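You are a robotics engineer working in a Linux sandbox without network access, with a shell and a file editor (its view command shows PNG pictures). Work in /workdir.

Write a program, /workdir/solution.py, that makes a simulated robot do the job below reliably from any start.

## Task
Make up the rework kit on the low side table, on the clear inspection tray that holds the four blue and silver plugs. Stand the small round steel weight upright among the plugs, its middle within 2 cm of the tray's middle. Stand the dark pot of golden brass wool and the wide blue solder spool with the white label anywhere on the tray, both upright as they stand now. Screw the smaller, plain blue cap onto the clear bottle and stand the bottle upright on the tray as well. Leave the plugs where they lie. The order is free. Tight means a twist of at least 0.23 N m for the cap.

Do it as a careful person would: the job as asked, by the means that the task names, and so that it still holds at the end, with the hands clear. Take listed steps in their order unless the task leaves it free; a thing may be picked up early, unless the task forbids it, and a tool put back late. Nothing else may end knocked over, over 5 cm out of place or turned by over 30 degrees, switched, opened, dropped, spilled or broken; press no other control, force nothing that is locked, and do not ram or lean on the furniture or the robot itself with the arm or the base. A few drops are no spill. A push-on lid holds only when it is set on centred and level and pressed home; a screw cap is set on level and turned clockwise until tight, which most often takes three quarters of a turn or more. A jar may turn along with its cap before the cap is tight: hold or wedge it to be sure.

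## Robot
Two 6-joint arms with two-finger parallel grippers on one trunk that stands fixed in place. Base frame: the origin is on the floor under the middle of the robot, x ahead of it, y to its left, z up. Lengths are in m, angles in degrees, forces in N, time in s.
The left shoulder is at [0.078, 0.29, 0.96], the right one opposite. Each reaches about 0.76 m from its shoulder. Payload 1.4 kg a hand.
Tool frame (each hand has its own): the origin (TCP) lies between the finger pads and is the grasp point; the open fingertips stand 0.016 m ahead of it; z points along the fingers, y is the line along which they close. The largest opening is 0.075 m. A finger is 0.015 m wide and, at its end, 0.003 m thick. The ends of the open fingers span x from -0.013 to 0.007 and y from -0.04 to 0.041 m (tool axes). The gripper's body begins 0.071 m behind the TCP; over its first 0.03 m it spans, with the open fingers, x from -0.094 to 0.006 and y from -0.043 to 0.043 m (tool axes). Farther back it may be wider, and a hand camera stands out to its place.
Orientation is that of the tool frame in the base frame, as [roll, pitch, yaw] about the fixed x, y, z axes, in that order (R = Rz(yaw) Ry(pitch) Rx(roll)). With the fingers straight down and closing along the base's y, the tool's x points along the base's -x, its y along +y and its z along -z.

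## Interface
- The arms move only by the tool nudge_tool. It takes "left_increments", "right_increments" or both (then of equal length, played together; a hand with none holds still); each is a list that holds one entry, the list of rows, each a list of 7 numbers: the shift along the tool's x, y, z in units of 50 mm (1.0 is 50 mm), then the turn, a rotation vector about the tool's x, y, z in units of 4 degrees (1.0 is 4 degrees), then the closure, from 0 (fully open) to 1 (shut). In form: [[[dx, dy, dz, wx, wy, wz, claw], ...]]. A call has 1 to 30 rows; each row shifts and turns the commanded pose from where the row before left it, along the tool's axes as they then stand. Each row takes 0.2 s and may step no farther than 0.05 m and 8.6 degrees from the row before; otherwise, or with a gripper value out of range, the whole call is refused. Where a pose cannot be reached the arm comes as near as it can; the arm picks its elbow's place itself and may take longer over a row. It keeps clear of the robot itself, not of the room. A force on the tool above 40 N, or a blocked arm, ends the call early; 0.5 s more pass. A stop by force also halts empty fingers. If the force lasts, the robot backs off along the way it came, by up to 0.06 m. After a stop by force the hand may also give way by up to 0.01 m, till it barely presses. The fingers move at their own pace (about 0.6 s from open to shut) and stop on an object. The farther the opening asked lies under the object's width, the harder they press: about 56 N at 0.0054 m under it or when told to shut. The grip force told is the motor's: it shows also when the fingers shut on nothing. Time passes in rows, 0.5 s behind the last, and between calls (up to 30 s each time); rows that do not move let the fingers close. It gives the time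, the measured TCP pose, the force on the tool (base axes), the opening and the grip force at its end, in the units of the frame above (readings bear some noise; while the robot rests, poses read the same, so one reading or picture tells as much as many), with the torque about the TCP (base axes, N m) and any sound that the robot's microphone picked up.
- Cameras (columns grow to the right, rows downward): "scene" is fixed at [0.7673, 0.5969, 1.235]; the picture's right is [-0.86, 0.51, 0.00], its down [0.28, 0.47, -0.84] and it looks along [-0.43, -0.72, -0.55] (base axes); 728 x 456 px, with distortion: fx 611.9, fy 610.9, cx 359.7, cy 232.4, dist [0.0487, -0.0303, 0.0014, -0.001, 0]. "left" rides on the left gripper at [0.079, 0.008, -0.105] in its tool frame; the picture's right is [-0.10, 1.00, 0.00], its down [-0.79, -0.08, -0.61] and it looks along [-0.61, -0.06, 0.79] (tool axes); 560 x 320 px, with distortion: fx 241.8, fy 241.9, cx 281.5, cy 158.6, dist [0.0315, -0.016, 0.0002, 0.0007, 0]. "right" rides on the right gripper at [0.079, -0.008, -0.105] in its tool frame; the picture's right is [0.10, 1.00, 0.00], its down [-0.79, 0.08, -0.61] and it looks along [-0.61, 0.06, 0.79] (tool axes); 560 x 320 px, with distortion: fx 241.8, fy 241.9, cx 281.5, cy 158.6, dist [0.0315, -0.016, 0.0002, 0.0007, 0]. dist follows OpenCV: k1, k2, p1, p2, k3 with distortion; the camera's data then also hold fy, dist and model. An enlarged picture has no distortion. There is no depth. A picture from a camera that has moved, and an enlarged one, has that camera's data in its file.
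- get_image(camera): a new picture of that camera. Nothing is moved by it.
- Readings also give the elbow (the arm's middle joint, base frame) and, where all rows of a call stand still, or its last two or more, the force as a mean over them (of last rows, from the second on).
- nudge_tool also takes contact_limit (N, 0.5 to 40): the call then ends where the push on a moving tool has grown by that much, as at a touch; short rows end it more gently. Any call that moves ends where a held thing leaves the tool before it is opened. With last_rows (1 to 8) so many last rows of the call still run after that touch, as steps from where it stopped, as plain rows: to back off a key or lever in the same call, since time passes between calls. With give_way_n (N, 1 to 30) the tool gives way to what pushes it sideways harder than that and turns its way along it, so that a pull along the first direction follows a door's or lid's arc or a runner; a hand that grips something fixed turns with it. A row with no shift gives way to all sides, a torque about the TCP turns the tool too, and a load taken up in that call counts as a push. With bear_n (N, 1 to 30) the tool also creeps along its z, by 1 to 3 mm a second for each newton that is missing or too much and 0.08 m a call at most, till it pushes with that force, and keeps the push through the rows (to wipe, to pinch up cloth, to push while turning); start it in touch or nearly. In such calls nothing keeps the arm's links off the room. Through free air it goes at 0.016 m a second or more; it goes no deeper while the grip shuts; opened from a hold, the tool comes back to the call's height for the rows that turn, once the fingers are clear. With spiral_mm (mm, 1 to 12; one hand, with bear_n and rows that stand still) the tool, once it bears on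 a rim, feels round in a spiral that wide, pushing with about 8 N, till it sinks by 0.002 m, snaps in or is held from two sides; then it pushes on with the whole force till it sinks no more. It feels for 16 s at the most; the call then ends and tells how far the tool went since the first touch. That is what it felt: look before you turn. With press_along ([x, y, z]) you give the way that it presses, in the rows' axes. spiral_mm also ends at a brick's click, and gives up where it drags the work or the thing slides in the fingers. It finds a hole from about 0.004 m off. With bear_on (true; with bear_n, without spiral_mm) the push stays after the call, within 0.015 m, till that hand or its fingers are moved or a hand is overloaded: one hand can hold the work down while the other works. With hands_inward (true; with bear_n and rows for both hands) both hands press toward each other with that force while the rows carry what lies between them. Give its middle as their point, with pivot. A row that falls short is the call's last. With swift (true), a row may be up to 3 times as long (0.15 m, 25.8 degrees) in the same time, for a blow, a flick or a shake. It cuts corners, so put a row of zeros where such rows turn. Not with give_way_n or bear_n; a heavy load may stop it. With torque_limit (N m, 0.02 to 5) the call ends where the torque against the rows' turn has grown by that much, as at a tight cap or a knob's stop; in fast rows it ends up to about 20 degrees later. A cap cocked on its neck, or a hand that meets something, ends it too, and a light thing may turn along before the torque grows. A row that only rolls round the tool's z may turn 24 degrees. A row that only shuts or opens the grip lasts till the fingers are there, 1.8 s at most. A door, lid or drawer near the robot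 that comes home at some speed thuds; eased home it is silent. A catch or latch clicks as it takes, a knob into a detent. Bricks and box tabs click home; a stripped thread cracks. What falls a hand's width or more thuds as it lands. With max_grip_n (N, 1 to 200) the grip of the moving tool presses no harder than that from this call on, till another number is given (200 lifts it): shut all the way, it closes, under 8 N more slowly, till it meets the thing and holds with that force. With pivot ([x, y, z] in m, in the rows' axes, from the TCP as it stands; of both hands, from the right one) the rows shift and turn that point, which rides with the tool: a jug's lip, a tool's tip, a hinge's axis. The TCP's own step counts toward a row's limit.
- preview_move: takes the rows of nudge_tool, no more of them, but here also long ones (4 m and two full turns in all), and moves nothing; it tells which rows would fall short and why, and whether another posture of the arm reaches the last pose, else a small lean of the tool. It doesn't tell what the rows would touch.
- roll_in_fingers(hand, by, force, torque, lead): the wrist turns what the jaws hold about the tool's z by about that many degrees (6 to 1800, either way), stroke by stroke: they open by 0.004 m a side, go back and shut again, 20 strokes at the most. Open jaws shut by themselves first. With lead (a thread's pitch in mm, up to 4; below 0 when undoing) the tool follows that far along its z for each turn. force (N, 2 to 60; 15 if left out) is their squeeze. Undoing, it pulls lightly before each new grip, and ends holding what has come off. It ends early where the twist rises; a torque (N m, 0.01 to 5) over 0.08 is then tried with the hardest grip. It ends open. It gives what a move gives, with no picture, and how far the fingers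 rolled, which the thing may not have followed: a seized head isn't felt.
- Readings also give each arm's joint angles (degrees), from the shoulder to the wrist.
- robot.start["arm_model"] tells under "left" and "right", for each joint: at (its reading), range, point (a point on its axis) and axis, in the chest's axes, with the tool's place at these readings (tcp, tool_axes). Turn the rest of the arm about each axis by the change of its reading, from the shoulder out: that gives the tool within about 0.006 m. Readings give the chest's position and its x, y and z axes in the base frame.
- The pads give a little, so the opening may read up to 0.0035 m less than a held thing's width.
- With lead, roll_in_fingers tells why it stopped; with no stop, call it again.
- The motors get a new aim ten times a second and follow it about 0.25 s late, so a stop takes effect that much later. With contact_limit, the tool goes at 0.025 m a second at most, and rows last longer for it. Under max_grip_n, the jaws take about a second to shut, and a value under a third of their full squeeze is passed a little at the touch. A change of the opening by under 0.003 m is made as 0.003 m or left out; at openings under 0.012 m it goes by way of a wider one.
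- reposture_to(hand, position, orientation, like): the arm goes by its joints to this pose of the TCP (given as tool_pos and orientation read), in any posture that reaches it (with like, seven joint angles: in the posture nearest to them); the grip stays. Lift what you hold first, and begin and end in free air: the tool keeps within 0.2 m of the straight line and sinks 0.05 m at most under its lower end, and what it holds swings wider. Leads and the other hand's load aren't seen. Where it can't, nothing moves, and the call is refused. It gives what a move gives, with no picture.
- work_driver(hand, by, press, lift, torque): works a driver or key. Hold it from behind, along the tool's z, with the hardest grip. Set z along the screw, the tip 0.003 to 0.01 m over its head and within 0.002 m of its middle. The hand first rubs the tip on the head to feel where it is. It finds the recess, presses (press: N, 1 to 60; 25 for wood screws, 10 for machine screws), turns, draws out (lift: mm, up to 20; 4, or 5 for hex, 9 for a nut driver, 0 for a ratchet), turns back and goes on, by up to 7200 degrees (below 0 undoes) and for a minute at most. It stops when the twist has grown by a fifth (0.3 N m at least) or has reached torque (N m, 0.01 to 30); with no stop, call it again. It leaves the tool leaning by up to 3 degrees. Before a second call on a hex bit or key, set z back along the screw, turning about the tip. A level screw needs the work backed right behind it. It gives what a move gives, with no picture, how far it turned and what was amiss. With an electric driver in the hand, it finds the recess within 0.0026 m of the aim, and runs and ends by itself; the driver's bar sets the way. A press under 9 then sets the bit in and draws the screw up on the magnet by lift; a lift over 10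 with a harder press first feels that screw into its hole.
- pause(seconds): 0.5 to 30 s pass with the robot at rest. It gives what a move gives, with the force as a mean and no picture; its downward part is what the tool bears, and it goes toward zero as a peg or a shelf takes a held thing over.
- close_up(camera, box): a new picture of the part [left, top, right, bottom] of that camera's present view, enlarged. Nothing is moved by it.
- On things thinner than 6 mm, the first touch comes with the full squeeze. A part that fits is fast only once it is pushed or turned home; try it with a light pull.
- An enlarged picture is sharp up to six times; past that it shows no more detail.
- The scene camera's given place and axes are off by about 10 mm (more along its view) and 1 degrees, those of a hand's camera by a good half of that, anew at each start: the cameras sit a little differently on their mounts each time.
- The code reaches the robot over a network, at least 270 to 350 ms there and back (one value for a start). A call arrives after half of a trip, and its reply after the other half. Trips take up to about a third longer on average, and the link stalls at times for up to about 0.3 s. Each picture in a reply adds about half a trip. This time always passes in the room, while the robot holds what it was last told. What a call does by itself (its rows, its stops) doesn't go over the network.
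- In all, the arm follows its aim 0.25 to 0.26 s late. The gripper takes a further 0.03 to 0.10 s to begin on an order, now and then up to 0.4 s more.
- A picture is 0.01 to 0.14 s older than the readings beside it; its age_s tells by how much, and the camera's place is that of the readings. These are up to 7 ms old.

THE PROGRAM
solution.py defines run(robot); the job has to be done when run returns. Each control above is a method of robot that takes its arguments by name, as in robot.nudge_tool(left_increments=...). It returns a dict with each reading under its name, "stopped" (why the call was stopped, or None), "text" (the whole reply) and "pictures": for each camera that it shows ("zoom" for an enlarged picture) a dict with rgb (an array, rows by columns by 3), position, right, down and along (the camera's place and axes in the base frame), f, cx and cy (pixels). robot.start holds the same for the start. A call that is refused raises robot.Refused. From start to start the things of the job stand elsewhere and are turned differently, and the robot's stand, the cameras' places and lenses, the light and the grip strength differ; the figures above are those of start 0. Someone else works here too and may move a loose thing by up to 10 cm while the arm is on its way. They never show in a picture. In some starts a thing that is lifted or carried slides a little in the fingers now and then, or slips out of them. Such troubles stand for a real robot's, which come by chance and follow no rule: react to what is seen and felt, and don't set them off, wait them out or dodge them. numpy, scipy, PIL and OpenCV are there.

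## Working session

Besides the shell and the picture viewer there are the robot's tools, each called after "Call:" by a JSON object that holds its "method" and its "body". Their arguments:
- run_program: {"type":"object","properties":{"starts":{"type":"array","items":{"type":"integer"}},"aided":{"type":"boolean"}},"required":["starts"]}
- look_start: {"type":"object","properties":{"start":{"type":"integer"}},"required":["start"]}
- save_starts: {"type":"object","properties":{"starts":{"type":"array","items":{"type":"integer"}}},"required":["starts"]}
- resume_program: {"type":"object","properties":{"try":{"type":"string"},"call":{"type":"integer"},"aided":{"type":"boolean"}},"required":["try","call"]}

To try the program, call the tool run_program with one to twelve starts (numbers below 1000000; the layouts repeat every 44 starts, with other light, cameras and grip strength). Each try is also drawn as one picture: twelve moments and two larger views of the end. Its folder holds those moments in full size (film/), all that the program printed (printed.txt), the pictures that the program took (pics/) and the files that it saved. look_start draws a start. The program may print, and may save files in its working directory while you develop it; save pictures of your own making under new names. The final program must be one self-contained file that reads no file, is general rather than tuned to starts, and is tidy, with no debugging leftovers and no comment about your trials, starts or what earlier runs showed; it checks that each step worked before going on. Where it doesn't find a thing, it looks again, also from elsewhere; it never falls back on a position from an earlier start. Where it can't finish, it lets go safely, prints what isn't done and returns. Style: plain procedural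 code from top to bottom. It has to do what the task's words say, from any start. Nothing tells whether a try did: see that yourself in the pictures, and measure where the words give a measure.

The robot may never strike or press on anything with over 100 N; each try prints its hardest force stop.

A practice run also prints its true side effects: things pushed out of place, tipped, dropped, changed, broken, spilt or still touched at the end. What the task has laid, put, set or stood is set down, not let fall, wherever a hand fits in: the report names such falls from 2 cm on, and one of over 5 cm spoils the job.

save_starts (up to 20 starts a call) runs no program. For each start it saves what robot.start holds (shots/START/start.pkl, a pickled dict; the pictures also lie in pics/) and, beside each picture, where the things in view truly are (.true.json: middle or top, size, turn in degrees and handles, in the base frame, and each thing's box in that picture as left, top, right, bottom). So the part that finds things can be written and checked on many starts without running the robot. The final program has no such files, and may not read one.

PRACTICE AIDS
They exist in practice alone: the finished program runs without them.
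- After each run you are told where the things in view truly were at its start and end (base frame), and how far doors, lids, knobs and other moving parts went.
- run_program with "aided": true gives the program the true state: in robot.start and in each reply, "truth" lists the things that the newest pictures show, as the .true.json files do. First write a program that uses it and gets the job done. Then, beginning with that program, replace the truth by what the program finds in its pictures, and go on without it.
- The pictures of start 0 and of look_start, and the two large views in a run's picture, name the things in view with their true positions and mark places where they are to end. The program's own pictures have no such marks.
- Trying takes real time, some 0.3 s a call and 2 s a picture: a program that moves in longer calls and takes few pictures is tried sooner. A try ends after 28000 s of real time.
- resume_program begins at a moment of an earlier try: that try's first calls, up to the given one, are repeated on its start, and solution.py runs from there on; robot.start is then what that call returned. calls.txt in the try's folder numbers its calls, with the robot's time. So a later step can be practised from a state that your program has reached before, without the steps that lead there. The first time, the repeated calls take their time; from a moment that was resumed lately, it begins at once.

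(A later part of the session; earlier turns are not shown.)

```bash
cd /workdir && cat src/d_plan.py
```

```text
# ----------------------------------------------------------------------------------------------
# Planning
# ----------------------------------------------------------------------------------------------
# How a thing is gripped: the height over its foot, its width there, and the height that the open fingers pass over.
GRIPS = {"weight": (0.023, 0.0316, 0.027), "pot": (0.023, 0.055, 0.027), "spool": (0.032, 0.0676, 0.04),
         "cap": (0.021, 0.047, 0.026), "bottle": (0.131, 0.036, 0.136), "capped bottle": (0.134, 0.047, 0.144)}
SQUAT = ("weight", "pot", "spool")
NECK_TOP, CAP_SEAT, SHOULDER, STROKE_HEIGHT, STROKE_OPENING = 0.136, 0.12, 0.104, 0.139, 0.061
TILTS = np.array([-42, -36, 0, 15, 30, 40, 46, 51, 56, 61, 66, 72, 80.0])
SKEWS = np.array([-80, -60, -42, -26, -12, 0, 12, 26, 42, 60, 80.0])
LIFTS = np.array([0.04, 0.031, 0.023, 0.016])
SIDE_GAP, UPRIGHT, LEAST_ROOM = 0.062, 7, 0.4


def opening_for(name):
    return min(GRIPS[name][1] + 0.02, FULL_OPENING)


def clearing_lift(name):
    """How far above its grip the open fingers are clear of a thing."""
    return GRIPS[name][2] - GRIPS[name][0] + 0.018


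def ways_at(hand, points, tilts, skews):
    """The ways at each point, tilt and skew from the arm's own bearing."""
    ways = np.zeros((len(points), len(tilts), len(skews), 5))
    ways[..., :3], ways[..., 4] = points[:, None, None], tilts[:, None]
    ways[..., 3] = bearing(hand, points)[:, None, None] + skews
    return ways


def merits_of(hand, ways, opening, ignore, clear):
    """How freely the hand comes to each way and leaves it, upward or sideways. Under 1 it is tight."""
    def more_room(*shifts):
        fine = rooms > LEAST_ROOM
        others = [np.maximum(room(hand, shifted(ways, lift, back)[fine], opening, ignore), least) for lift, back, least in shifts]
        rooms[fine] = np.minimum(rooms[fine], np.max(others, 0))

    rooms = room(hand, ways, opening, ignore)
    more_room((LIFTS[-1], 0, -np.inf))
    more_room((clear + 0.008, 0, -np.inf), (LIFTS[-1], SIDE_GAP, -np.inf))
    more_room((LIFTS[1], 0, 1.0))
    more_room((clear + 0.035, 0, 1.3))
    return np.where(rooms > LEAST_ROOM, rooms - 3 * np.maximum(1 - rooms, 0), -np.inf)


def best_ways(hand, name, feet, ignore, axis=UP):
    """For a thing at each foot, and for each tilt that the hand has with it upright: the best grip's merit and way."""
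    along = np.degrees(np.arctan2(axis[1], axis[0])) - bearing(hand, feet[0])
    skews = SKEWS if axis is UP else np.r_[SKEWS, (along + 90) % 180 - 90]
    points = feet + GRIPS[name][0] * axis
    points[:, 2] = np.maximum(points[:, 2], TABLE_TOP + 0.021)
    ways = ways_at(hand, points, TILTS, skews)
    ahead = level(np.radians(ways[..., 3]))
    ways[..., 4] -= np.degrees(np.arctan2(ahead @ axis, axis[2]))
    askew = abs(np.cross(UP, ahead) @ axis)
    merits = merits_of(hand, ways, opening_for(name), ignore, clearing_lift(name))
    merits = np.where(askew < 0.14, merits - 4 * askew - abs(skews) / 150 - np.maximum(TILTS, -4 * TILTS)[:, None] / 200, -np.inf)
    best = merits.argmax(2)[..., None]
    return np.take_along_axis(merits, best, 2)[..., 0], np.take_along_axis(ways, best[..., None], 2)[:, :, 0]


def set_down_merits(hand, name, feet, ignore):
    """By foot and by the tilt of the grip. A squat thing may lean a little as it is set down."""
    merits = best_ways(hand, name, feet, ignore)[0]
    if name in SQUAT:
        leaning = np.where(np.diff(TILTS) < 7, merits[:, 1:] - 0.6, -np.inf)
        merits[:, :-1] = np.maximum(merits[:, :-1], leaning)
    return merits


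def grips_on(name):
    """For each hand, the merits and ways of its grips on a thing where it is. Grips that have failed count less."""
    axis = axes_of(name)[:, 2] if lean_of(name) > UPRIGHT else UP
    grips = {hand: [part[0] for part in best_ways(hand, name, place_of(name)[None], (name,), axis)] for hand in HANDS}
    for hand, tilt in job["failed grips"].get(name, []):
        merits, ways = grips[hand]
        merits -= 0.2 + 0.5 * (abs(ways[:, 4] - tilt) < 3)
    return grips


def plan_carry(name, goals, costs):
    """The best carry to one of the goals, or else to a spot where the thing can be gripped anew.

    Returns the hand, the way to take the thing, and that spot (None if there is no need for one).
    """
    here = grips_on(name)
    there = {hand: set_down_merits(hand, name, goals, (name,)) - costs[:, None] for hand in HANDS}

    def best_carry(ends):
        merits = np.array([np.minimum(here[hand][0], ends[hand]) + (here[hand][0] + ends[hand]) / 10 for hand in HANDS])
        side, end, tilt = np.unravel_index(merits.argmax(), merits.shape)
        return merits.max(), HANDS[side], here[HANDS[side]][1][tilt], end

    merit, hand, way, _ = best_carry(there)
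    spots = free_spots(name)
    if merit < 0.5 and len(spots):
        midway = {side: best_ways(side, name, spots, (name,))[0] for side in HANDS}
        onward = np.max([np.minimum(midway[side], there[side].max(0)).max(1) for side in HANDS], 0)
        detours = 0.8 + np.linalg.norm(spots - place_of(name), axis=1)
        relay = best_carry({side: np.minimum(midway[side], onward[:, None]) - detours[:, None] for side in HANDS})
        if relay[0] > merit:
            return relay[1], relay[2], spots[relay[3]]
    return (hand, way, None) if merit > -np.inf else None


def ways_to_set(hand, name, feet, leans, skews):
    """The ways that stand the held thing at each foot, leaning by so many degrees."""
    foot, axes = own_pose(name)
    ways = ways_at(hand, feet, np.degrees(np.arctan2(-axes[0, 2], -axes[2, 2])) + leans, skews)
    ways[..., :3] -= pose_of(ways)[1] @ foot
    ways[..., 2] += DRUMS[name][0][0] * abs(np.sin(np.radians(leans)))[:, None]
    return ways


def plan_set_down(hand, name, goals, costs):
    """How the held thing can be set down, the best first: the goal's number, the lean and the skew."""
    leans = np.array([0, -3, 3, -6, 6, -10, 10.0] if name in SQUAT else [0, -2, 2.0])
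    skews = np.arange(-80, 81, 8.0)
    ignore = ("bottle",) if name == "cap" and goals[0, 2] > TABLE_TOP + SHOULDER else ()
    merits = merits_of(hand, ways_to_set(hand, name, goals, leans, skews), opening_for(name), ignore, clearing_lift(name))
    merits -= abs(skews) / 150 + abs(leans)[:, None] / 8 + costs[:, None, None]
    choices = []
    while merits.max(initial=-np.inf) > -np.inf and len(choices) < 4:
        goal, lean, skew = np.unravel_index(merits.argmax(), merits.shape)
        choices.append((goal, leans[lean], skews[skew]))
        merits[np.ix_(np.linalg.norm(goals - goals[goal], axis=1) < 0.04, leans == leans, abs(skews - skews[skew]) < 20)] = -np.inf
    return choices


def on_tray(spots):
    return place_of("tray") + spots @ axes_of("tray").T


def table_points():
    """Points known to be over the table: the tray's corners, and where things stand or have stood."""
    corners = on_tray(np.column_stack([QUADRANTS * TRAY_HALF, np.zeros(4)])) if "tray" in job["known"] else []
    return [*corners, *map(place_of, standing()), *job["vacated"]]


def free_spots(name):
    """Free places for a thing beside the tray, inside the span of the points known to be over the table."""
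    radius, hull = DRUMS[name][0][0], cv2.convexHull(np.float32(table_points())[:, :2].copy())
    spots = grid(np.array([0.5, 0.0, TABLE_TOP]), 0.4, 0.02)
    spots = spots[[cv2.pointPolygonTest(hull, spot[:2].tolist(), True) > radius - 0.026 for spot in spots]]
    beside = (abs((spots - place_of("tray")) @ axes_of("tray"))[:, :2] - TRAY_HALF).max(1)
    return spots[has_room(name, spots, 0.02) & (beside > radius + 0.02)]


def bay_spots(name, bay):
    """Free places for a thing in a bay, in the tray's frame, and what each costs."""
    slack = 0.041 - DRUMS[name][0][0]
    shifts = grid(np.zeros(3), slack, slack)
    spots = shifts + [*bay, TRAY_FLOOR]
    free = has_room(name, on_tray(spots), 0.005)
    return spots[free], np.linalg.norm(shifts[free], axis=1) / slack / 3


def tray_spots(name):
    """For each place on the tray that a thing may take: its spots, and what each costs."""
    if name != "weight":
        return {tuple(bay): bay_spots(name, bay) for bay in BAYS}
    shifts = np.vstack([np.zeros(3), *(far * level(np.arange(8) * np.pi / 4) for far in (0.004, 0.008))])
    return {"middle": (shifts + TRAY_CROSS * UP, np.linalg.norm(shifts, axis=1) / 0.008)}


def worth_left(later, taken):
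    """How well the things that come later can be set down, when they share out the other places."""
    worths = []
    for name in later:
        worths.append({})
        for place, (spots, costs) in tray_spots(name).items():
            merits = [(set_down_merits(hand, name, on_tray(spots[::2]), later) - costs[::2, None])[:, TILTS <= (56 if name in SQUAT else 90)].max()
                      for hand in HANDS if len(spots) and place != taken]
            worths[-1][place] = max(merits + [-6.0])
    return max(sum(worth[place] for worth, place in zip(worths, share))
               for share in itertools.product(*worths) if len(set(share)) == len(share))


def goal_spots(name, later):
    """A thing's spots in the tray's frame. They cost more where they hinder the things that come later."""
    offers = {place: offer for place, offer in tray_spots(name).items() if len(offer[0])}
    worths = []
    for place, (spots, costs) in offers.items():
        job["imagined"] = {name: on_tray(spots[costs.argmin()])}
        worths.append(worth_left(later, place) if len(offers) > 1 else 0)
    job["imagined"] = {}
    return (np.vstack([np.zeros((0, 3))] + [spots for spots, _ in offers.values()]),
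            np.hstack([[]] + [costs + max(worths) - worth for (_, costs), worth in zip(offers.values(), worths)]))


def plan_hold(foot):
    """How one hand holds the bottle's body at this foot while the other turns the cap.

    Returns the merit, the hand that turns, the holder's way and the ways at a stroke's start and end.
    """
    ignore, best = ("bottle", "capped bottle", "cap"), (-np.inf, None, None, None, None)
    for capper, holder in (HANDS, HANDS[::-1]):
        heights = np.array([[0.055], [0.065], [0.074], [0.083]])
        holds = shifted(ways_at(holder, foot[None], np.array([68, 72, 76, 80.0]), SKEWS[2:-2])[0], heights, 0.004)
        hold_merits = merits_of(holder, holds, FULL_OPENING, ignore, SHOULDER + 0.018 - heights)
        holds, hold_merits = holds[hold_merits > -np.inf], hold_merits[hold_merits > -np.inf]
        sweeps = ways_at(capper, (foot + STROKE_HEIGHT * UP)[None], np.array([0, 15, 30, 42.0]), np.arange(110, -111, -10.0))[0]
        for sweep, merits in zip(sweeps, merits_of(capper, sweeps, STROKE_OPENING, ignore, clearing_lift("capped bottle"))):
            sweep, merits = sweep[merits > -np.inf], merits[merits > -np.inf]
            centres, radii = arm_spheres(capper, *pose_of(sweep), STROKE_OPENING)
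            for hold, hold_merit in zip(holds, hold_merits) if len(sweep) > 3 else ():
                others, other_radii = arm_spheres(holder, *pose_of(hold[None]), FULL_OPENING)
                gaps = sphere_gaps(centres, radii, others[0], other_radii) / 0.006
                both = np.minimum(np.minimum(merits, hold_merit), np.where(gaps > 0.6, np.minimum(gaps, 4 * gaps - 3), -np.inf))
                for steps in (3, 4, 6):
                    for first, last in zip(range(len(sweep)), range(steps, len(sweep))):
                        merit = both[first:last + 1].min() + steps / 8 - abs(hold[3] - bearing(holder, hold)) / 200 - sweep[0, 4] / 40
                        if merit > best[0] and sweep[first, 3] - sweep[last, 3] < 10 * steps + 1:
                            best = (merit, capper, hold, sweep[first], sweep[last])
    return best


def capping_merit(name, foot):
    """How well a bottle at this foot can be given its cap, if it has none yet, and have it tightened."""
    merit = plan_hold(foot)[0]
    if name == "bottle" and merit > -np.inf:
        both = ("cap", "bottle")
        seats = [best_ways(hand, "cap", (foot + CAP_SEAT * UP)[None], both)[0] for hand in HANDS]
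        job["imagined"] = {"bottle": foot}
        picks = [best_ways(hand, "cap", place_of("cap")[None], both)[0] for hand in HANDS]
        job["imagined"] = {}
        merit = min(merit, 0.4 + max(np.minimum(seats, picks).max(), min(np.max(seats), np.max(picks)) - 1))
    return merit


def capping_spots(name, least):
    """Free spots where the bottle can be capped with more than this merit, and what each costs."""
    spots = free_spots(name)
    merits = np.array([capping_merit(name, spot) for spot in spots])
    fine = merits > least
    return spots[fine], merits.max(initial=least) - merits[fine] + 2 * np.linalg.norm(spots[fine] - place_of(name), axis=1)


# A route is checked at these shares of its length: most densely near its ends.
ROUTE_SHARES = (0.3 * np.linspace(0, 2, 44) + 0.7 * (1 - np.cos(np.linspace(0, np.pi, 44)))) / 2


def to_polar(hand, way):
    swing = bearing(hand, way)
    return np.array([swing, np.linalg.norm((way[:3] - ARM_BASE[hand])[:2]), way[2], (way[3] - swing + 180) % 360 - 180, way[4]])


def from_polar(hand, polar):
    places = ARM_BASE[hand] + polar[..., 1:2] * level(np.radians(polar[..., 0]))
    return np.stack([places[..., 0], places[..., 1], polar[..., 2], polar[..., 0] + polar[..., 3], polar[..., 4]], -1)


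def fall_risk(hand, routes):
    """A load is best carried low, and not over the plugs or the other things."""
    risk = np.zeros(routes.shape[:-1])
    for name in load_of(hand):
        positions, axes = pose_of(routes)
        feet = positions + axes @ own_pose(name)[0]
        risk += 12 * np.maximum(feet[..., 2] - TABLE_TOP - 0.025, 0)
        plugs = on_tray(np.column_stack([PLUG_PLACES, np.zeros(4)]))
        for point in [*plugs, *(place_of(other) for other in standing() if other != "tray")]:
            risk += np.clip((DRUMS[name][0][0] + 0.045 - np.linalg.norm((feet - point)[..., :2], axis=-1)) / 0.02, 0, 2)
    return risk


def plan_route(hand, goal):
    """A clear route of three legs from where the hand is to the goal, as a row of ways, or None."""
    ends = np.array([way_of(*true_pose(hand)), goal])
    opening, polar = job["reading"][hand + "_grip_width"], np.array([to_polar(hand, way) for way in ends])
    needed = np.minimum(room(hand, ends, opening, in_transit=True) - 0.1, 1)
    spread = np.array([8, 0.05, 0.035, 10, 0 if load_of(hand) else 10])
    vias = np.array([np.clip(polar, [-180, 0, z, -180, -90], [180, far, 2, 180, 90])
                     for z in np.arange(0.72, 1.0, 0.03) for far in (1, 0.5, 0.42, 0.34)])
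    vias = np.concatenate([vias, [polar[0] + [[1 / 3], [2 / 3]] * (polar[1] - polar[0])]])
    for attempt in range(14):
        corners = np.concatenate([polar[:1] + 0 * vias[:, :1], vias, polar[1:] + 0 * vias[:, :1]], 1)
        lengths = np.linalg.norm(np.diff(corners, axis=1) * [0.008, 1, 1, 0.003, 0.003], axis=2) + 1e-6
        shares = np.clip((ROUTE_SHARES[:, None] * lengths.sum(1)[:, None, None] - lengths.cumsum(1)[:, None]) / lengths[:, None] + 1, 0, 1)
        routes = from_polar(hand, polar[0] + shares @ np.diff(corners, axis=1))
        steps = np.linalg.norm(np.diff(routes, axis=1, prepend=routes[:, :1]) * [1, 1, 1, 0.002, 0.002], axis=2)
        gone = steps.cumsum(1)
        left = gone[:, -1:] - gone
        rooms = room(hand, routes, opening, (), np.clip(np.minimum(gone, left) / 5 - 0.003, 0, 0.012), True)
        lack = np.maximum(np.minimum(np.minimum(needed[0] + gone * 5, needed[1] + left * 5), 1) - rooms, 0)
        costs = (steps * (1 + fall_risk(hand, routes))).sum(1) - 0.1 * rooms.mean(1) + steps.max(1) + lack.max(1) + 3 * lack.mean(1)
        fine = lack.max(1) < 0.05 * attempt + 0.01
        if attempt > 2 * len(load_of(hand)) and fine.any():
            return routes[np.where(fine, costs, np.inf).argmin()]
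        elite, noise = vias[np.argsort(costs)[:5]], job["random"].standard_normal((40, 2, 5))
        shares = np.sort(job["random"].uniform(-0.2, 1.2, (15, 2, 5)).clip(0, 1), axis=1)
        vias = np.concatenate([elite, np.tile(elite, (8, 1, 1)) + noise * spread * np.linspace(0.2, 1, 40)[:, None, None],
                               polar[0] + shares * (polar[1] - polar[0]) + noise[:15] * spread + [0, -0.03, 0.03, 0, 0]])
    return None


def table_middle():
    points = [place_of(name) for name in standing()] or [np.array([0.5, 0.0, 0.0])]
    return np.r_[(np.min(points, 0) + np.max(points, 0))[:2] / 2, TABLE_TOP]


def parking_ways(hand):
    """Ways near the shoulder from which an idle hand overlooks the table, the best first."""
    side = 1 if hand == "left" else -1
    polar = np.array([(side * swing, radius, z, 0, 28) for swing in range(-45, 31, 15) for radius in (0.17, 0.21)
                      for z in (0.91, 0.95) for _ in range(3)])
    ways = from_polar(hand, polar)
    toward = table_middle() - ways[:, :3]
    aside = np.tile([0, 15, 30], len(ways) // 3)
    ways[:, 3] = np.degrees(np.arctan2(toward[:, 1], toward[:, 0])) + side * aside
    rooms = room(hand, ways, FULL_OPENING, extra=0.01)
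    return ways[np.argsort(abs(side * polar[:, 0] - 15) / 60 + aside / 60 + 3 * polar[:, 1] - np.minimum(3 * rooms - 2, np.minimum(rooms, 1.6)))]


def viewing_ways(hand, point):
    """Ways from which the hand's camera has this point in sight, the best first."""
    ways = ways_at(hand, np.tile(point, (4, 1)), np.arange(0, 46, 15.0), SKEWS[2:-2])
    sight = unit(np.array([0.035, 0, 0]) - CAMERA_ON_TOOL)
    distances = np.array([0.26, 0.31, 0.37, 0.44])[:, None, None]
    ways[..., :3] -= (pose_of(ways)[1] @ (CAMERA_ON_TOOL + distances[..., None] * sight)[..., None])[..., 0]
    rooms = room(hand, ways, FULL_OPENING, extra=0.02)
    merits = rooms / 4 - 4 * distances - abs(SKEWS[2:-2]) / 200 - ways[..., 4] / 100
    return ways[rooms > 1][np.argsort(-merits[rooms > 1])]
```

```bash
cd /workdir && cat src/e_move.py src/f_look.py
```

```text
# ----------------------------------------------------------------------------------------------
# Moving
# ----------------------------------------------------------------------------------------------
LOST_MOTION = np.array([0.38, 1.15, 0.45, 0.45, 0.45, 0.45])
JOINT_GRAIN = np.array([0.06, 0.08, 0.12, 0.2, 0.2, 0.3])


def order(control, **arguments):
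    """Gives the robot an order and keeps the readings that come back."""
    reading = job["reading"] = getattr(job["robot"], control)(**arguments)
    for name, hand in list(job["held"].items()):
        if reading[hand + "_grip_width"] < 0.006 or "left the tool" in (reading["stopped"] or ""):
            print(f"The {name} has slipped out of the {hand} hand.")
            mark_lost(name)
            del job["held"][name]
            job["fallen"].add(name)
    return reading


def mark_lost(name):
    job["lost"][name] = np.r_[place_of(name)[:2], TABLE_TOP]
    job["known"].discard(name)


def jolt(hand, distance):
    """The farther an arm has moved, the less the estimate of its errors still holds."""
    slot, kept = SLOT[hand + " play"], np.exp(-distance / 0.06)
    job["state"][slot] *= kept
    job["cover"][slot, :] *= kept
    job["cover"][:, slot] *= kept
    widen(hand + " play", SPREADS[hand + " play"] * np.sqrt(1 - kept ** 2))
    widen(hand + " joints", np.full(6, np.radians(0.2) * np.sqrt(distance)))


def rows_between(start, end, claw, step):
    shift, spin = end[0] - start[0], turn_vector(start[1].T @ end[1])
    count = int(np.ceil(max(np.linalg.norm(shift) / step, np.linalg.norm(spin) / (4 * step), 1)))
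    return [[*map(float, shift @ start[1] @ turn(spin * i / count) / count / 0.05),
             *map(float, np.degrees(spin) / count / 4), claw] for i in range(count)]


def aims_for(hand, poses):
    """Poses to ask of the motors for these true ones: a joint that turns back first loses some way."""
    angles, lean, aims = posture(hand, *read_pose(hand))[0], job["lean"][hand], []
    first_lean = lean
    for pose in poses:
        position, axes = motor_pose(hand, *pose)
        new_angles, places, directions = posture(hand, position, axes)
        change, angles = new_angles - angles, new_angles
        half = LOST_MOTION / 2 * [1, 0.4 + 1.3 * np.linalg.norm((position - ARM_BASE[hand])[:2]), 1, 1, 1, 1]
        lean = np.where(abs(change) > JOINT_GRAIN, np.sign(change) * half, np.clip(lean + change, -half, half))
        more = np.radians(np.where(abs(change) > JOINT_GRAIN, lean - first_lean, 0))[:, None] * directions
        aims.append((position + np.cross(more, position - places).sum(0), turn(more.sum(0)) @ axes))
    job["lean"][hand] = lean
    return aims


def play(hand, rows, **options):
    """Runs rows on one arm. Returns why they were stopped, if they were."""
    stopped = None
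    for first in range(0, len(rows), 30):
        stopped = stopped or order("nudge_tool", **{hand + "_increments": [rows[first:first + 30]]}, **options)["stopped"]
    jolt(hand, (np.linalg.norm(np.array(rows)[:, :6] * np.repeat([0.05, 0.01], 3), axis=1)).sum())
    if stopped:
        job["lean"][hand] = np.zeros(6)
    return stopped


def move(hand, ways, step=0.025, **options):
    """Takes the tool through these ways. Returns why it was stopped, if it was."""
    aims = [read_pose(hand)] + aims_for(hand, [pose_of(way) for way in ways])
    return play(hand, [row for pair in zip(aims, aims[1:]) for row in rows_between(*pair, job["claw"][hand], step)], **options)


def settle(hand, way, within, tries=5):
    """Corrects for the joints' friction and sag till the tool is at this way."""
    for attempt in range(tries + 1):
        (position, axes), (aim, aim_axes) = true_pose(hand), pose_of(way)
        if np.linalg.norm((aim - position) * [1, 1, 0.5]) < within and np.linalg.norm(turn_vector(aim_axes.T @ axes)) < 0.02:
            return True
        if attempt == tries or move(hand, [way]):
            return False


def feel_down(hand, way, depth):
    """Steps down over a way till the hand is this far under it, or is held up.

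    The arm is soft, so it only bears lightly on what it meets. Returns how far the hand then is
    above the way, and how far its aim has run ahead of it.
    """
    lag, here = 0.0, way_of(*true_pose(hand))
    while here[2] > way[2] - depth and lag < 0.0065:
        aim = np.r_[(way if lag < 0.002 else here)[:2], here[2] - 0.003, (way if lag < 0.002 else here)[3:]]
        stopped, here = move(hand, [aim]), way_of(*true_pose(hand))
        lag = lag + here[2] - aim[2] if here[2] - aim[2] > 0.001 else 0.0
        if stopped:
            break
    return here[2] - way[2], lag


def travel(hand, way):
    """Takes the hand to a way along a clear route, more slowly where it is tight. Tells whether it got there."""
    route = plan_route(hand, way)
    if route is None:
        return False
    care = np.clip(3.5 - room(hand, route, job["reading"][hand + "_grip_width"], in_transit=True), 1, 2.5)
    gone = (care * np.linalg.norm(np.diff(route, axis=0, prepend=route[:1]) * [1, 1, 1, 0.004, 0.004], axis=1)).cumsum()
    stations = np.linspace(0, gone[-1], int(gone[-1] / 0.018) + 2)[1:]
    return not move(hand, np.column_stack([np.interp(stations, gone, column) for column in route.T]))


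def park(hand):
    """Draws a hand back to where it is out of the way and overlooks the table."""
    ways = parking_ways(hand)
    there = np.linalg.norm((ways[:8] - way_of(*true_pose(hand))) * [1, 1, 1, 0.003, 0.003], axis=1).min() < 0.04
    return there or any(travel(hand, way) for way in ways[:4])


def grip(hand, opening, **options):
    """Sets the jaws and returns the opening that they reach."""
    job["claw"][hand] = float(np.clip(1 - opening / FULL_OPENING, 0, 1))
    rows = [[0.0] * 6 + [job["claw"][hand]]] * 2
    return order("nudge_tool", **{hand + "_increments": [rows]}, **options)[hand + "_grip_width"]


# ----------------------------------------------------------------------------------------------
# Looking
# ----------------------------------------------------------------------------------------------
SEARCH_ORDER = ("tray", "spool", "pot", "cap", "capped bottle", "bottle", "weight")
WORKSPACE = np.array([0.55, -0.02, TABLE_TOP])

# How a thing that has fallen may have come to rest: leaning on something, or lying on its side.
FALLEN_AXES = [turn(np.radians(lean) * level(angle)) for lean, count in ((15, 8), (30, 8), (90, 20))
               for angle in np.arange(count) * 2 * np.pi / count]


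def search_tray(views, centre, reach):
    """The tray's best pose: its four blue plugs suggest poses, and its rim and ribs decide."""
    positions, step = grid(centre, reach, 0.006), np.radians(4)
    yaws, suggested = np.arange(0, np.pi, step), []
    plugs = np.array([(x, y + d, PLUG_TOP - 0.006) for x, y in PLUG_PLACES for d in (-0.01, 0.01)])
    around = np.array([(x + d, y, PLUG_TOP - 0.006) for x, y in PLUG_PLACES for d in (-0.03, 0.03)])
    for view in views:
        pose = camera_pose(view)
        blue = (view["planes"][..., BLUE] > 0.25 * view["planes"][..., GREY] + 8) & (view["covered"] == 0)
        blur = 0.006 * view["f"] / np.linalg.norm(centre - pose[0])
        blue = np.minimum(cv2.GaussianBlur(blue.astype(np.float32), (0, 0), blur), 0.3)
        scores = np.array([[sample(blue, project(view, positions[:, None] + points @ turn(UP * yaw).T, pose)[0]).sum(1)
                            for points in (plugs, around)] for yaw in yaws])
        scores = scores[:, 0] - scores[:, 1]
        for _ in range(12):
            k, i = np.unravel_index(scores.argmax(), scores.shape)
            suggested.append((positions[i], yaws[k]))
            scores[np.ix_(abs(np.sin(yaws - yaws[k])) < 0.2, np.linalg.norm(positions - positions[i], axis=1) < 0.025)] = -9
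    best = (-np.inf, centre, 0.0)
    for position, yaw in suggested:
        near = grid(position, 0.012, 0.004)
        for angle in yaw + np.radians([-6, -3, 0, 3, 6]):
            scores = evidence(views, "tray", near, turn(UP * angle), 0.005)
            best = max(best, (scores.max(), near[scores.argmax()], angle), key=lambda found: found[0])
    return best


def search_machine(views):
    """Finds the machine, which faces the table and stands clear of the robot. Returns the evidence."""
    centre, rough = table_middle() * [1, 1, 0], []
    for yaw in np.radians(np.arange(0, 360, 6)):
        axes = turn(UP * yaw)
        front = max([(point - centre) @ axes[:, 0] for point in table_points()], default=0) + 0.01
        for middle in centre + (grid(np.zeros(3), 0.3, 0.12)[:18] + [front + 0.36, 0, 0]) @ axes.T:
            robot = -middle @ axes
            if robot[0] < -0.1 or abs(robot[1]) > CABINET_HALF + 0.1:
                near = middle + grid(np.zeros(3), 0.0525, 0.015) @ axes.T
                scores = evidence(views, "machine", near, axes, 0.02)
                rough.append((scores.max(), near[scores.argmax()], yaw))
    best = (-np.inf, centre, 0.0)
    for _, position, rough_yaw in sorted(rough, key=lambda found: -found[0])[:8]:
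        for yaw in rough_yaw + np.radians(np.arange(-4, 4.1, 1.0)):
            near = grid(position, 0.027, 0.003)
            scores = evidence(views, "machine", near, turn(UP * yaw), 0.007)
            best = max(best, (scores.max(), near[scores.argmax()], yaw), key=lambda found: found[0])
    job["machine"] = best[1], turn(UP * best[2])
    return best[0]


def frame_box(camera, points, margin):
    """The part of a camera's view, in its pixels, that holds these points with a margin (m)."""
    view = dict(job["lens"][camera])
    if camera != "scene":
        position, axes = view["tool"] = read_pose(camera)
        view["place"], view["axes"] = position + axes @ view["place"], axes @ view["axes"]
    pixels, depths = project(view, np.array(points))
    pad = margin * view["f"] / np.maximum(depths, 0.05)[:, None]
    size = np.array(view["size"], float)
    low, high = np.clip((pixels - pad).min(0), 0, size), np.clip((pixels + pad).max(0), 0, size)
    half = size / 2 * np.clip(((high - low) / size).max(), 0.2, 1)
    middle = np.clip((low + high) / 2, half, size - half)
    return [int(round(value)) for value in np.r_[middle - half, middle + half]]


def note_lenses(start):
    """Keeps each camera's lens, and its place in the base frame or on its tool."""
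    job["lens"] = {}
    for camera, picture in start["pictures"].items():
        view = make_view(camera, picture)
        lens = {key: view[key] for key in ("camera", "f", "centre", "place", "axes")}
        if camera != "scene":
            position, axes = view["tool"]
            lens["place"], lens["axes"] = (view["place"] - position) @ axes, axes.T @ view["axes"]
        job["lens"][camera] = dict(lens, size=picture["rgb"].shape[1::-1])


def take(camera, points=None, margin=0.04):
    """A new view from a camera: all of it, or enlarged around some points."""
    box = [0, 0, *job["lens"][camera]["size"]] if points is None else frame_box(camera, points, margin)
    return make_view(camera, job["robot"].close_up(camera=camera, box=box)["pictures"]["zoom"])


def where_seen(view, name, reach=0.009):
    """Score, share in sight and position of the best match close to a thing's estimate."""
    positions = grid(place_of(name), reach, 0.0015)
    scores, shares = match(view, name, positions, axes_of(name), 0.002)
    best = scores.argmax()
    return scores[best], shares[best], positions[best]


def absorb(view):
    """Updates the estimate from a view. Returns the things that it shows where they should be."""
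    start, names = job["state"].copy(), [name for name in THINGS if name in job["known"]]
    fingers = [] if view["camera"] == "scene" else ["fingers"]
    view["covered"], view["fields"] = view["border"].copy(), {}
    if fingers and job["cover"].diagonal()[SLOT[view["camera"] + " mount"]][:3].max() > 0.002 ** 2:
        align(view, fingers)
        refine(view, fingers, start)
        start, fingers = job["state"].copy(), []
    view["fields"] = {}
    cover_robot(view)
    if not names:
        return set()
    align(view, names)
    seen, eye = [], camera_pose(view)[0]
    for name in names:
        score, share, position = where_seen(view, name)
        sideways = np.linalg.norm(np.cross(position - place_of(name), unit(position - eye)))
        if score > CHANCE[name] * min(share / 0.6, 1) and share > 0.25 and sideways < 0.005:
            seen.append(name)
    if seen:
        refine(view, seen + fingers, start)
    else:
        job["state"] = start
    return set(seen)


def take_all(points=None, margin=0.07):
    """Views from all cameras, enlarged around these points or else around all that is on the table."""
    if points is None:
        points = [place_of(name) + 0.08 * UP for name in job["known"]] + table_points() + list(job["lost"].values())
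    return [take(camera, points, margin) for camera in CAMERAS]


def search_near(views, name, centre, reach):
    """The best evidence, position and axes of a thing within reach of a centre."""
    if name == "tray":
        score, position, yaw = search_tray(views, centre, reach)
        return score, position, turn(UP * yaw)
    finds = [search(views, name, centre, reach, np.eye(3), 0.003)]
    if name in job["fallen"]:
        for axes in FALLEN_AXES:
            score, position, _ = search(views, name, centre, reach / 3, axes, 0.004)
            finds.append((score - 0.2, position, axes))
    if name == "cap" and "bottle" in standing():
        for height in np.linspace(CAP_SEAT, NECK_TOP, 5):
            feet = grid(place_of("bottle") + height * UP, 0.006, 0.002)
            scores = evidence(views, name, feet, np.eye(3), 0.003)
            finds.append((scores.max(), feet[scores.argmax()], np.eye(3)))
    return max(finds, key=lambda found: found[0])


def enter(views, name, position, axes):
    """Enters a thing that has been found, and fits it to the views."""
    height, lean = (0.004, 0.12) if name in job["fallen"] else (0.0003, 0.002)
    put(name, position, axes, [0.008, 0.008, height, lean, lean, 0.03 if name == "tray" else lean])
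    for view in views:
        absorb(view)


def follow_up(views):
    """Searches for what the views don't show in its place. Tells whether all is as it was."""
    unchanged = True
    for name in standing():
        position = place_of(name)
        here = evidence(views, name, grid(position, 0.003, 0.0015), axes_of(name), 0.003).max()
        if here > FOUND:
            continue
        score, elsewhere, axes = search_near(views, name, np.r_[position[:2], TABLE_TOP], 0.12)
        if score > max(FOUND, here + 0.2) and np.linalg.norm(elsewhere - position) > 0.006:
            print(f"The {name} has moved.")
            enter(views, name, elsewhere, axes)
            unchanged = False
        elif here < -0.2:
            print(f"The {name} is no longer where it was.")
            mark_lost(name)
            unchanged = False
    return unchanged


def review():
    """Looks with all cameras. Returns the things that each saw in their places, and whether all is as it was."""
    views = take_all()
    return {view["camera"]: absorb(view) for view in views}, follow_up(views)


def search_lost(views, least):
    """Searches the views for all that is lost, and enters what has at least this evidence."""
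    for name in [name for name in SEARCH_ORDER if name in job["lost"]]:
        score, position, axes = search_near(views, name, job["lost"][name], 0.3 if name == "tray" else 0.36)
        if score > least:
            enter(views, name, position, axes)


def find_lost():
    """Looks for all that is lost, from ever more places. Tells whether all is found."""
    views = []
    for attempt in range(7):
        if not job["lost"]:
            break
        if attempt:
            idle = [hand for hand in HANDS if not load_of(hand)]
            hand, point = idle[attempt % len(idle)], next(iter(job["lost"].values()))
            if len(idle) > 1:
                park(other_hand(hand))
            point = point + (attempt > 2) * 0.12 * level(np.array(1.6 * attempt))
            any(travel(hand, way) for way in viewing_ways(hand, point)[:4])
        if attempt == 3 and not job["tight"] and "capped bottle" in job["lost"]:
            job["lost"].update(dict.fromkeys(("cap", "bottle"), job["lost"].pop("capped bottle")))
        if attempt == 3:
            job["fallen"] |= set(job["lost"]) - {"tray"}
        new_views = [take(hand)] if attempt else take_all(margin=0.16)
        for view in new_views:
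            absorb(view)
        views = views[-4:] + new_views
        search_lost(views, FOUND * (1 - attempt / 10))
    return not job["lost"]


def survey(start):
    """Finds the machine, the tray and the things, and the errors of the arms and cameras."""
    note_lenses(start)
    views = [make_view(camera, start["pictures"][camera]) for camera in CAMERAS]
    cover_robot(views[0])
    job["lost"] = dict.fromkeys(("tray", "spool", "pot", "cap"), WORKSPACE)
    for name in list(job["lost"]):
        score, position, axes = search_near(views[:1], name, WORKSPACE, 0.3 if name == "tray" else 0.36)
        if score > 0.05:
            put(name, position, axes)
    for view in views:
        absorb(view)
    # Leaning about its own place, a hand draws its wrist back from whatever may hang above the table.
    starts = {hand: way_of(*true_pose(hand)) for hand in HANDS}
    for headings in ((-20, -5), (-40, -35), (5, 25)):
        for hand, heading in zip(HANDS, headings):
            move(hand, [np.r_[starts[hand][:3] - 0.03 * UP, heading, 30]])
        for hand in HANDS:
            views.append(take(hand))
            absorb(views[-1])
        search_lost(views, FOUND)
        if search_machine(views) > 0.8:
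            break
    job["lost"].update(bottle=table_middle(), weight=table_middle())
    for hand in HANDS:
        park(hand)
    views += take_all(margin=0.16)
    for view in views[-3:]:
        absorb(view)
    follow_up(views[-5:])
    search_machine(views)
    search_lost(views[-5:], FOUND)
    find_lost()
```

```bash
cd /workdir && cat src/g_act.py src/h_cap.py src/z_run.py
```

```text
# ----------------------------------------------------------------------------------------------
# Taking things up and setting them down
# ----------------------------------------------------------------------------------------------
SLIDE = np.array([0.003, 0.0005, 0.003, 0.005, 0.05, 0.005])


def plan_entries(hand, name, way, opening):
    """How the open hand may come to a way at a thing, or leave it: from above or from the side, the best first.

    Each entry is two shifts of lift and back: where the hand waits clear of the thing, and from where it goes in.
    """
    is_on_body = "bottle" in name and way[2] < place_of(name)[2] + SHOULDER
    clear = place_of(name)[2] + SHOULDER + 0.018 - way[2] if is_on_body else clearing_lift(name)
    drawn_back = 0.04 * np.sin(np.radians(way[4]))
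    entries = [[(clear + more, back), (clear, 0)] for more in (0.03, 0.016, 0.008) for back in (drawn_back, 0)]
    entries += [[(lift, SIDE_GAP + more), (min(lift, 0.01), DRUMS[name][0][0] + 0.014)]
                for lift in (LIFTS[-1], 0.008) for more in (0.02, 0)]
    entries = np.array(entries)
    shifts = np.concatenate([np.linspace(entries[:, 0], entries[:, 1], 3, axis=1),
                             np.linspace(entries[:, 1], 0.3 * entries[:, 1], 3, axis=1)], 1)
    ways = shifted(way + 0 * shifts[..., :1], shifts[..., 0], shifts[..., 1])
    rooms = np.minimum(room(hand, ways, opening, (name,)).min(1), room(hand, ways[:, 0], opening, in_transit=True) - 0.2)
    return entries[np.argsort(0.03 * np.arange(len(entries)) - np.minimum(rooms, 1.3))]


def come_over(hand, name, way, opening):
    """Brings the open hand near a way at a thing, and sees that the thing is still there.

    Returns the shift from which the hand is to go in, or None.
    """
    grip(hand, opening)
    for waiting, near in plan_entries(hand, name, way, opening)[:3]:
        if travel(hand, shifted(way, *waiting)):
            seen, unchanged = review()
            cameras = CAMERAS if name == "capped bottle" else [hand]
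            return near if unchanged and any(name in seen[camera] for camera in cameras) else None
    return None


def go_in(hand, name, offset, near):
    """Puts the open fingers around a thing. The offset is the way less the thing's foot."""
    def way(share, lift=0.0):
        return shifted(offset + np.r_[place_of(name), 0, 0], share * near[0] + lift, share * near[1])

    if move(hand, [way(1.15), way(1.0)], 0.012):
        return False
    absorb(take(hand))
    settle(hand, way(0.95), 0.0015, 3)
    if move(hand, [way(0.0, 0.002)], 0.008):
        return False
    absorb(take(hand))
    settle(hand, way(0.0), 0.002, 2)
    return np.linalg.norm(true_pose(hand)[0] - way(0.0)[:3]) < 0.006


def back_out(hand, name, opening):
    """Opens the fingers and takes them off a thing."""
    grip(hand, opening)
    way = way_of(*true_pose(hand))
    waiting, near = plan_entries(hand, name, way, opening)[0]
    move(hand, [shifted(way, *near), shifted(way, *waiting)], 0.01)


def lifted(hand, way):
    """The way over this one for a hand with a load: as high as there is room, up to what clears the plugs."""
    ways = shifted(np.tile(way, (len(LIFTS), 1)), LIFTS)
    rooms = room(hand, ways, job["reading"][hand + "_grip_width"], standing_under(hand, way), in_transit=True)
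    return ways[np.minimum(rooms, 1.2).argmax()]


def standing_under(hand, way):
    """The bottle is no obstacle to the cap that is put on it or taken off it."""
    return ("bottle",) if load_of(hand) == ["cap"] and way[2] > TABLE_TOP + SHOULDER else ()


def take_up(hand, name, way):
    """Grips a thing and lifts it. Tells whether the hand holds it."""
    offset, opening = way - np.r_[place_of(name), 0, 0], opening_for(name)
    near = come_over(hand, name, way, opening)
    if near is None:
        return False
    if not go_in(hand, name, offset, near) or abs(grip(hand, 0) - GRIPS[name][1]) > 0.006:
        widen(name, [0.003, 0.003, 0, 0, 0, 0])
        back_out(hand, name, opening)
        return False
    # The jaws centre the thing and square it between them.
    (position, tool), foot, axes = true_pose(hand), place_of(name), axes_of(name)
    across = tool[:, 1]
    squared = turn(np.cross(across, axes[:, 2]) * (across @ axes[:, 2])) @ axes
    job["vacated"].append(foot)
    job["held"][name] = hand
    put(name, foot + across * ((position - foot) @ across), squared, [0.002, 0.001, 0.002, 0.01, 0.02, 0.01])
    move(hand, [lifted(hand, way_of(position, tool))], 0.012)
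    return name in job["held"]


def feet_on(anchor, spots):
    """Spots given in the frame of the tray or of the bottle, or else in the base frame."""
    return place_of(anchor) + spots @ axes_of(anchor).T if anchor else spots


def way_to_set(hand, name, foot, lean, skew):
    return ways_to_set(hand, name, foot[None], np.array([lean]), np.array([skew]))[0, 0, 0]


def bring_over(hand, name, anchor, spots, costs):
    """Carries the held thing over one of the spots, and sees how it sits in the fingers.

    Returns that spot, the lean and the skew, or None.
    """
    slide = SLIDE
    for _ in range(4):
        free = np.flatnonzero(has_room(name, feet_on(anchor, spots), 0.003) | (anchor == "bottle"))
        choices = plan_set_down(hand, name, feet_on(anchor, spots[free]), costs[free]) if len(free) else []
        for goal, lean, skew in choices:
            spot = spots[free[goal]]
            if travel(hand, lifted(hand, way_to_set(hand, name, feet_on(anchor, spot), lean, skew))):
                break
            if name not in job["held"]:
                return None
        else:
            return None
        widen(name, slide)
        seen, unchanged = review()
        if not find_lost() or name not in job["held"]:
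            return None
        if unchanged and (any(name in names for names in seen.values()) or slide is not SLIDE):
            return spot, lean, skew
        slide = 3 * SLIDE if unchanged else SLIDE
    return None


def let_go(hand, name, foot):
    """Opens the fingers and takes them off a thing that now stands at this foot."""
    del job["held"][name]
    job["fallen"].discard(name)
    put(name, foot, np.eye(3), [0.003, 0.003, 0.001, 0.002, 0.002, 0.002])
    back_out(hand, name, opening_for(name))


def set_down(hand, name, anchor, spots, costs):
    """Stands the held thing on one of the spots. Tells whether it did."""
    choice = bring_over(hand, name, anchor, spots, costs)
    if choice is None:
        return False
    spot, lean, skew = choice

    def way(height):
        return way_to_set(hand, name, feet_on(anchor, spot) + height * UP, lean, skew)

    for attempt in range(3):
        for height in (0.027, 0.009)[attempt > 0:]:
            move(hand, [way(min(height, lifted(hand, way(0))[2] - way(0)[2] - 0.002))], 0.008)
            if name not in job["held"]:
                return False
            absorb(take(hand))
        above, lag = feel_down(hand, way(0), 0.004)
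        if name not in job["held"]:
            return False
        if above < 0.005 or attempt == 2:
            break
        move(hand, [shifted(way_of(*true_pose(hand)), lag + 0.012)], 0.008)
        if name not in job["held"]:
            return False
        widen(name, SLIDE)
        review()
    let_go(hand, name, np.r_[place_of(name)[:2], feet_on(anchor, spot)[2]])
    return True


def carry(name, anchor, spots, costs):
    """One carry of a thing to one of the spots, or to where it can be gripped anew on the way."""
    plan = plan_carry(name, feet_on(anchor, spots), costs) if len(spots) else None
    if plan is None:
        return False
    hand, way, midway = plan
    if not take_up(hand, name, way):
        job["failed grips"].setdefault(name, []).append((hand, way[4]))
        return False
    job["failed grips"].pop(name, None)
    if midway is not None:
        return set_down(hand, name, None, midway[None], np.zeros(1))
    return seat_cap(hand) if anchor == "bottle" else set_down(hand, name, anchor, spots, costs)


# ----------------------------------------------------------------------------------------------
# Capping the bottle
# ----------------------------------------------------------------------------------------------
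TIGHT_TWIST, CAP_LEAN = 0.5, 14.0

# The cap's path onto the neck: share of its lean, shift toward its high side, and height over the neck's top.
CAP_PATH = [(1.0, -0.003, 0.008), (1.0, -0.003, -0.001), (1.0, 0.003, -0.002), (0.5, 0.005, -0.004), (0.0, 0.007, -0.008)]


def join_cap(foot):
    """From here on the bottle at this foot and its cap are one thing."""
    put("capped bottle", foot, np.eye(3), [0.003, 0.003, 0.0003, 0.002, 0.002, 0.002])
    job["known"] -= {"cap", "bottle"}
    job["fallen"] -= {"cap", "bottle"}


def seat_cap(hand):
    """Hooks the held cap over the neck with its low side, draws it level, lowers it and lets go of it."""
    choice = bring_over(hand, "cap", "bottle", NECK_TOP * UP[None], np.zeros(1))
    if choice is None:
        return False

    def way(lean, share, shift, height):
        flat = way_to_set(hand, "cap", feet_on("bottle", (NECK_TOP + height) * UP), share * lean, choice[2])
        return shifted(flat, -DRUMS["cap"][0][0] * abs(np.sin(np.radians(share * lean))), -np.sign(lean) * shift)

    def lean_room(lean):
        ways = np.array([way(lean, *stage) for stage in [(1.0, 0.0, 0.018), *CAP_PATH]])
        return min(room(hand, ways, GRIPS["cap"][1], ("bottle",)).min(), 1.2)

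    leans = sorted((CAP_LEAN, -CAP_LEAN), key=lean_room, reverse=True)
    leans = [leans[0]] + [lean for lean in leans[1:] if lean_room(lean) > 0.8]
    for attempt in range(6):
        lean = leans[attempt % len(leans)]
        move(hand, [way(lean, 1.0, -0.003, 0.016)], 0.008)
        if "cap" not in job["held"]:
            return False
        for view in take_all([feet_on("bottle", z * UP) for z in (0.1, 0.17)], 0.035):
            absorb(view)
        for stage in CAP_PATH:
            move(hand, [way(lean, *stage)], 0.008)
            if "cap" not in job["held"]:
                return False
        here = way_of(*true_pose(hand))
        above, lag = feel_down(hand, np.r_[here[:2], way(lean, 0.0, 0.0, 0.0)[2], here[3:]], 0.0145)
        if "cap" not in job["held"]:
            return False
        if above < -0.0105:
            foot = np.r_[place_of("cap")[:2], place_of("bottle")[2]]
            del job["held"]["cap"]
            join_cap(foot)
            back_out(hand, "capped bottle", opening_for("cap"))
            return True
        move(hand, [shifted(way_of(*true_pose(hand)), lag + 0.022 - above)], 0.008)
        widen("bottle", [0.004, 0.004, 0, 0, 0, 0])
        if "cap" not in job["held"]:
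            return False
        widen("cap", SLIDE / 2)
        review()
        if job["lost"]:
            return False
    return False


def cap_is_seated():
    if not {"cap", "bottle"} <= set(standing()):
        return False
    return np.linalg.norm(place_of("cap") - feet_on("bottle", CAP_SEAT * UP)) < 0.006 and lean_of("cap") < UPRIGHT


def turn_cap(capper, holder, first, last):
    """Turns the cap stroke by stroke till both wrists feel that it is tight. The ways are from the foot."""
    def twist():
        return (job["reading"][capper + "_moment"][2] - job["reading"][holder + "_moment"][2]) / 2

    is_stiff, stroke = False, first[3] - last[3]
    for _ in range(int(900 / stroke)):
        start = first + np.r_[place_of("capped bottle"), 0, 0]
        settle(capper, start, 0.0015, 2)
        if abs(grip(capper, 0) - GRIPS["cap"][1]) > 0.005:
            return False
        idle, gone = twist(), 0.0
        for _ in range(30):
            # A stop on torque lets the wrist go slack, so the last part is turned in short steps without one.
            angles = gone + (np.array([2.0, 4.0]) if is_stiff else np.arange(stroke - gone, 0, -3)[::-1])
            stopped = move(capper, start - np.outer(angles, [0, 0, 0, 1, 0]), **({} if is_stiff else {"torque_limit": 0.3}))
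            turned = (start[3] - way_of(*true_pose(capper))[3] + 180) % 360 - 180 - gone
            gone, job["turned"] = gone + turned, job["turned"] + turned
            if min(twist(), twist() - idle) > TIGHT_TWIST:
                # A cap that binds this early sits askew: it is turned back, to be tried again.
                is_tight = job["turned"] > 150
                back = np.arange(2.0, 5 if is_tight else gone + 20, 2.0)
                move(capper, way_of(*true_pose(capper)) + np.outer(back, [0, 0, 0, 1, 0]))
                return is_tight
            is_stiff = bool(stopped) or twist() > 0.2 or (is_stiff and turned < 2)
            if gone > stroke - 3:
                break
        grip(capper, STROKE_OPENING)
        move(capper, start - np.outer(np.linspace(gone, 0, 6)[1:], [0, 0, 0, 1, 0]))
    return False


def tighten():
    """One hand holds the bottle's body while the other screws the cap down."""
    name = "capped bottle"
    _, capper, *ways = plan_hold(place_of(name))
    holder = other_hand(capper)
    hold, first, last = ways - np.r_[place_of(name), 0, 0]
    near = come_over(holder, name, ways[0], FULL_OPENING)
    if near is None:
        return False
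    if go_in(holder, name, hold, near) and abs(grip(holder, 0) - 2 * DRUMS[name][0][0]) < 0.006:
        widen(name, [0.002, 0.002, 0, 0.01, 0.01, 0])
        near = come_over(capper, name, first + np.r_[place_of(name), 0, 0], STROKE_OPENING)
        if near is not None:
            job["tight"] = go_in(capper, name, first, near) and turn_cap(capper, holder, first, last)
            back_out(capper, name, STROKE_OPENING)
        park(capper)
    back_out(holder, name, FULL_OPENING)
    if name in job["known"]:
        put(name, place_of(name), np.eye(3), [0.004, 0.004, 0.0003, 0.002, 0.002, 0.002])
    return job["tight"]


def cap_bottle():
    """The next step toward a tight cap: make room for both hands, seat the cap, or tighten it."""
    bottle = "capped bottle" if "capped bottle" in job["known"] else "bottle"
    merit = -np.inf if bottle in job["fallen"] else capping_merit(bottle, place_of(bottle))
    if merit < (0.9 if bottle == "bottle" else 0.0):
        spots, costs = capping_spots(bottle, merit + 0.4)
        if len(spots) or merit == -np.inf:
            return carry(bottle, None, spots, costs)
    return tighten() if bottle == "capped bottle" else carry("cap", "bottle", CAP_SEAT * UP[None], np.zeros(1))


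# ----------------------------------------------------------------------------------------------
# The job
# ----------------------------------------------------------------------------------------------
KIT = ("weight", "pot", "spool", "capped bottle")
STEP_WORDS = {"weight": "standing the weight among the plugs", "pot": "standing the pot on the tray",
              "spool": "standing the spool on the tray", "cap": "screwing the cap tight",
              "capped bottle": "standing the bottle on the tray"}


def is_placed(name):
    if not {name, "tray"} <= set(standing()) or name in job["fallen"] or lean_of(name) > UPRIGHT:
        return False
    offset = abs((place_of(name) - place_of("tray")) @ axes_of("tray"))[:2]
    return np.linalg.norm(offset) < 0.016 if name == "weight" else (offset < TRAY_HALF - DRUMS[name][0][0]).all()


def steps_left():
    steps = [name for name in KIT[:3] if not is_placed(name)] + ["cap"] * (not job["tight"])
    return steps + ["capped bottle"] * (not is_placed("capped bottle"))


def is_hemmed_in(step):
    return step in SQUAT and max(merits.max() for merits, _ in grips_on(step).values()) < 0.5


def do_step(step):
    if step == "cap":
        return cap_bottle()
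    later = [name for name in KIT if name != step and not is_placed(name)]
    return carry(step, "tray", *goal_spots(step, later))


def free_hands():
    """Sets down on the table whatever a hand still holds, and draws both hands back."""
    for name, hand in list(job["held"].items()):
        spots = free_spots(name)
        if not set_down(hand, name, None, spots, 3 * np.linalg.norm(spots - place_of(name), axis=1)) and load_of(hand):
            here = way_of(*true_pose(hand))
            feel_down(hand, here, place_of(name)[2] - TABLE_TOP + 0.004)
            if load_of(hand):
                let_go(hand, name, place_of(name))
                job["fallen"].add(name)
    for hand in sorted(HANDS, key=lambda side: -true_pose(side)[0][0]):
        park(hand)
        if job["claw"][hand] > 0:
            grip(hand, FULL_OPENING)


def take_stock():
    """Brings the estimate of where everything stands up to date."""
    review()
    find_lost()
    if cap_is_seated():
        join_cap(place_of("bottle"))


def work():
    """Does step after step. One that keeps failing, or whose thing is hemmed in, waits for the others."""
    failures = dict.fromkeys(STEP_WORDS, 0)
    for _ in range(40):
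        steps = [step for step in steps_left() if failures[step] < 7 and (job["tight"] or step != "capped bottle")]
        if not steps or job["lost"]:
            return
        step = min(steps, key=lambda step: failures[step] // 2 + is_hemmed_in(step) + 2 * (step == "capped bottle"))
        failures[step] += not do_step(step)
        free_hands()
        take_stock()


def run(robot):
    job.clear()
    job.update(robot=robot, reading=robot.start, tight=False, turned=0.0, vacated=[], random=np.random.default_rng(0),
               lean={hand: np.zeros(6) for hand in HANDS}, claw=dict.fromkeys(HANDS, 0.0))
    job["failed grips"] = {}
    reset_estimate()
    try:
        survey(robot.start)
        work()
    except robot.Refused as refusal:
        print("The robot refused a call:", refusal)
        free_hands()
    for name in job["lost"]:
        print(f"The {name} could not be found.")
    for step in steps_left():
        print(f"Not done: {STEP_WORDS[step]}.")
    if not steps_left():
        print("The kit is made up.")
```

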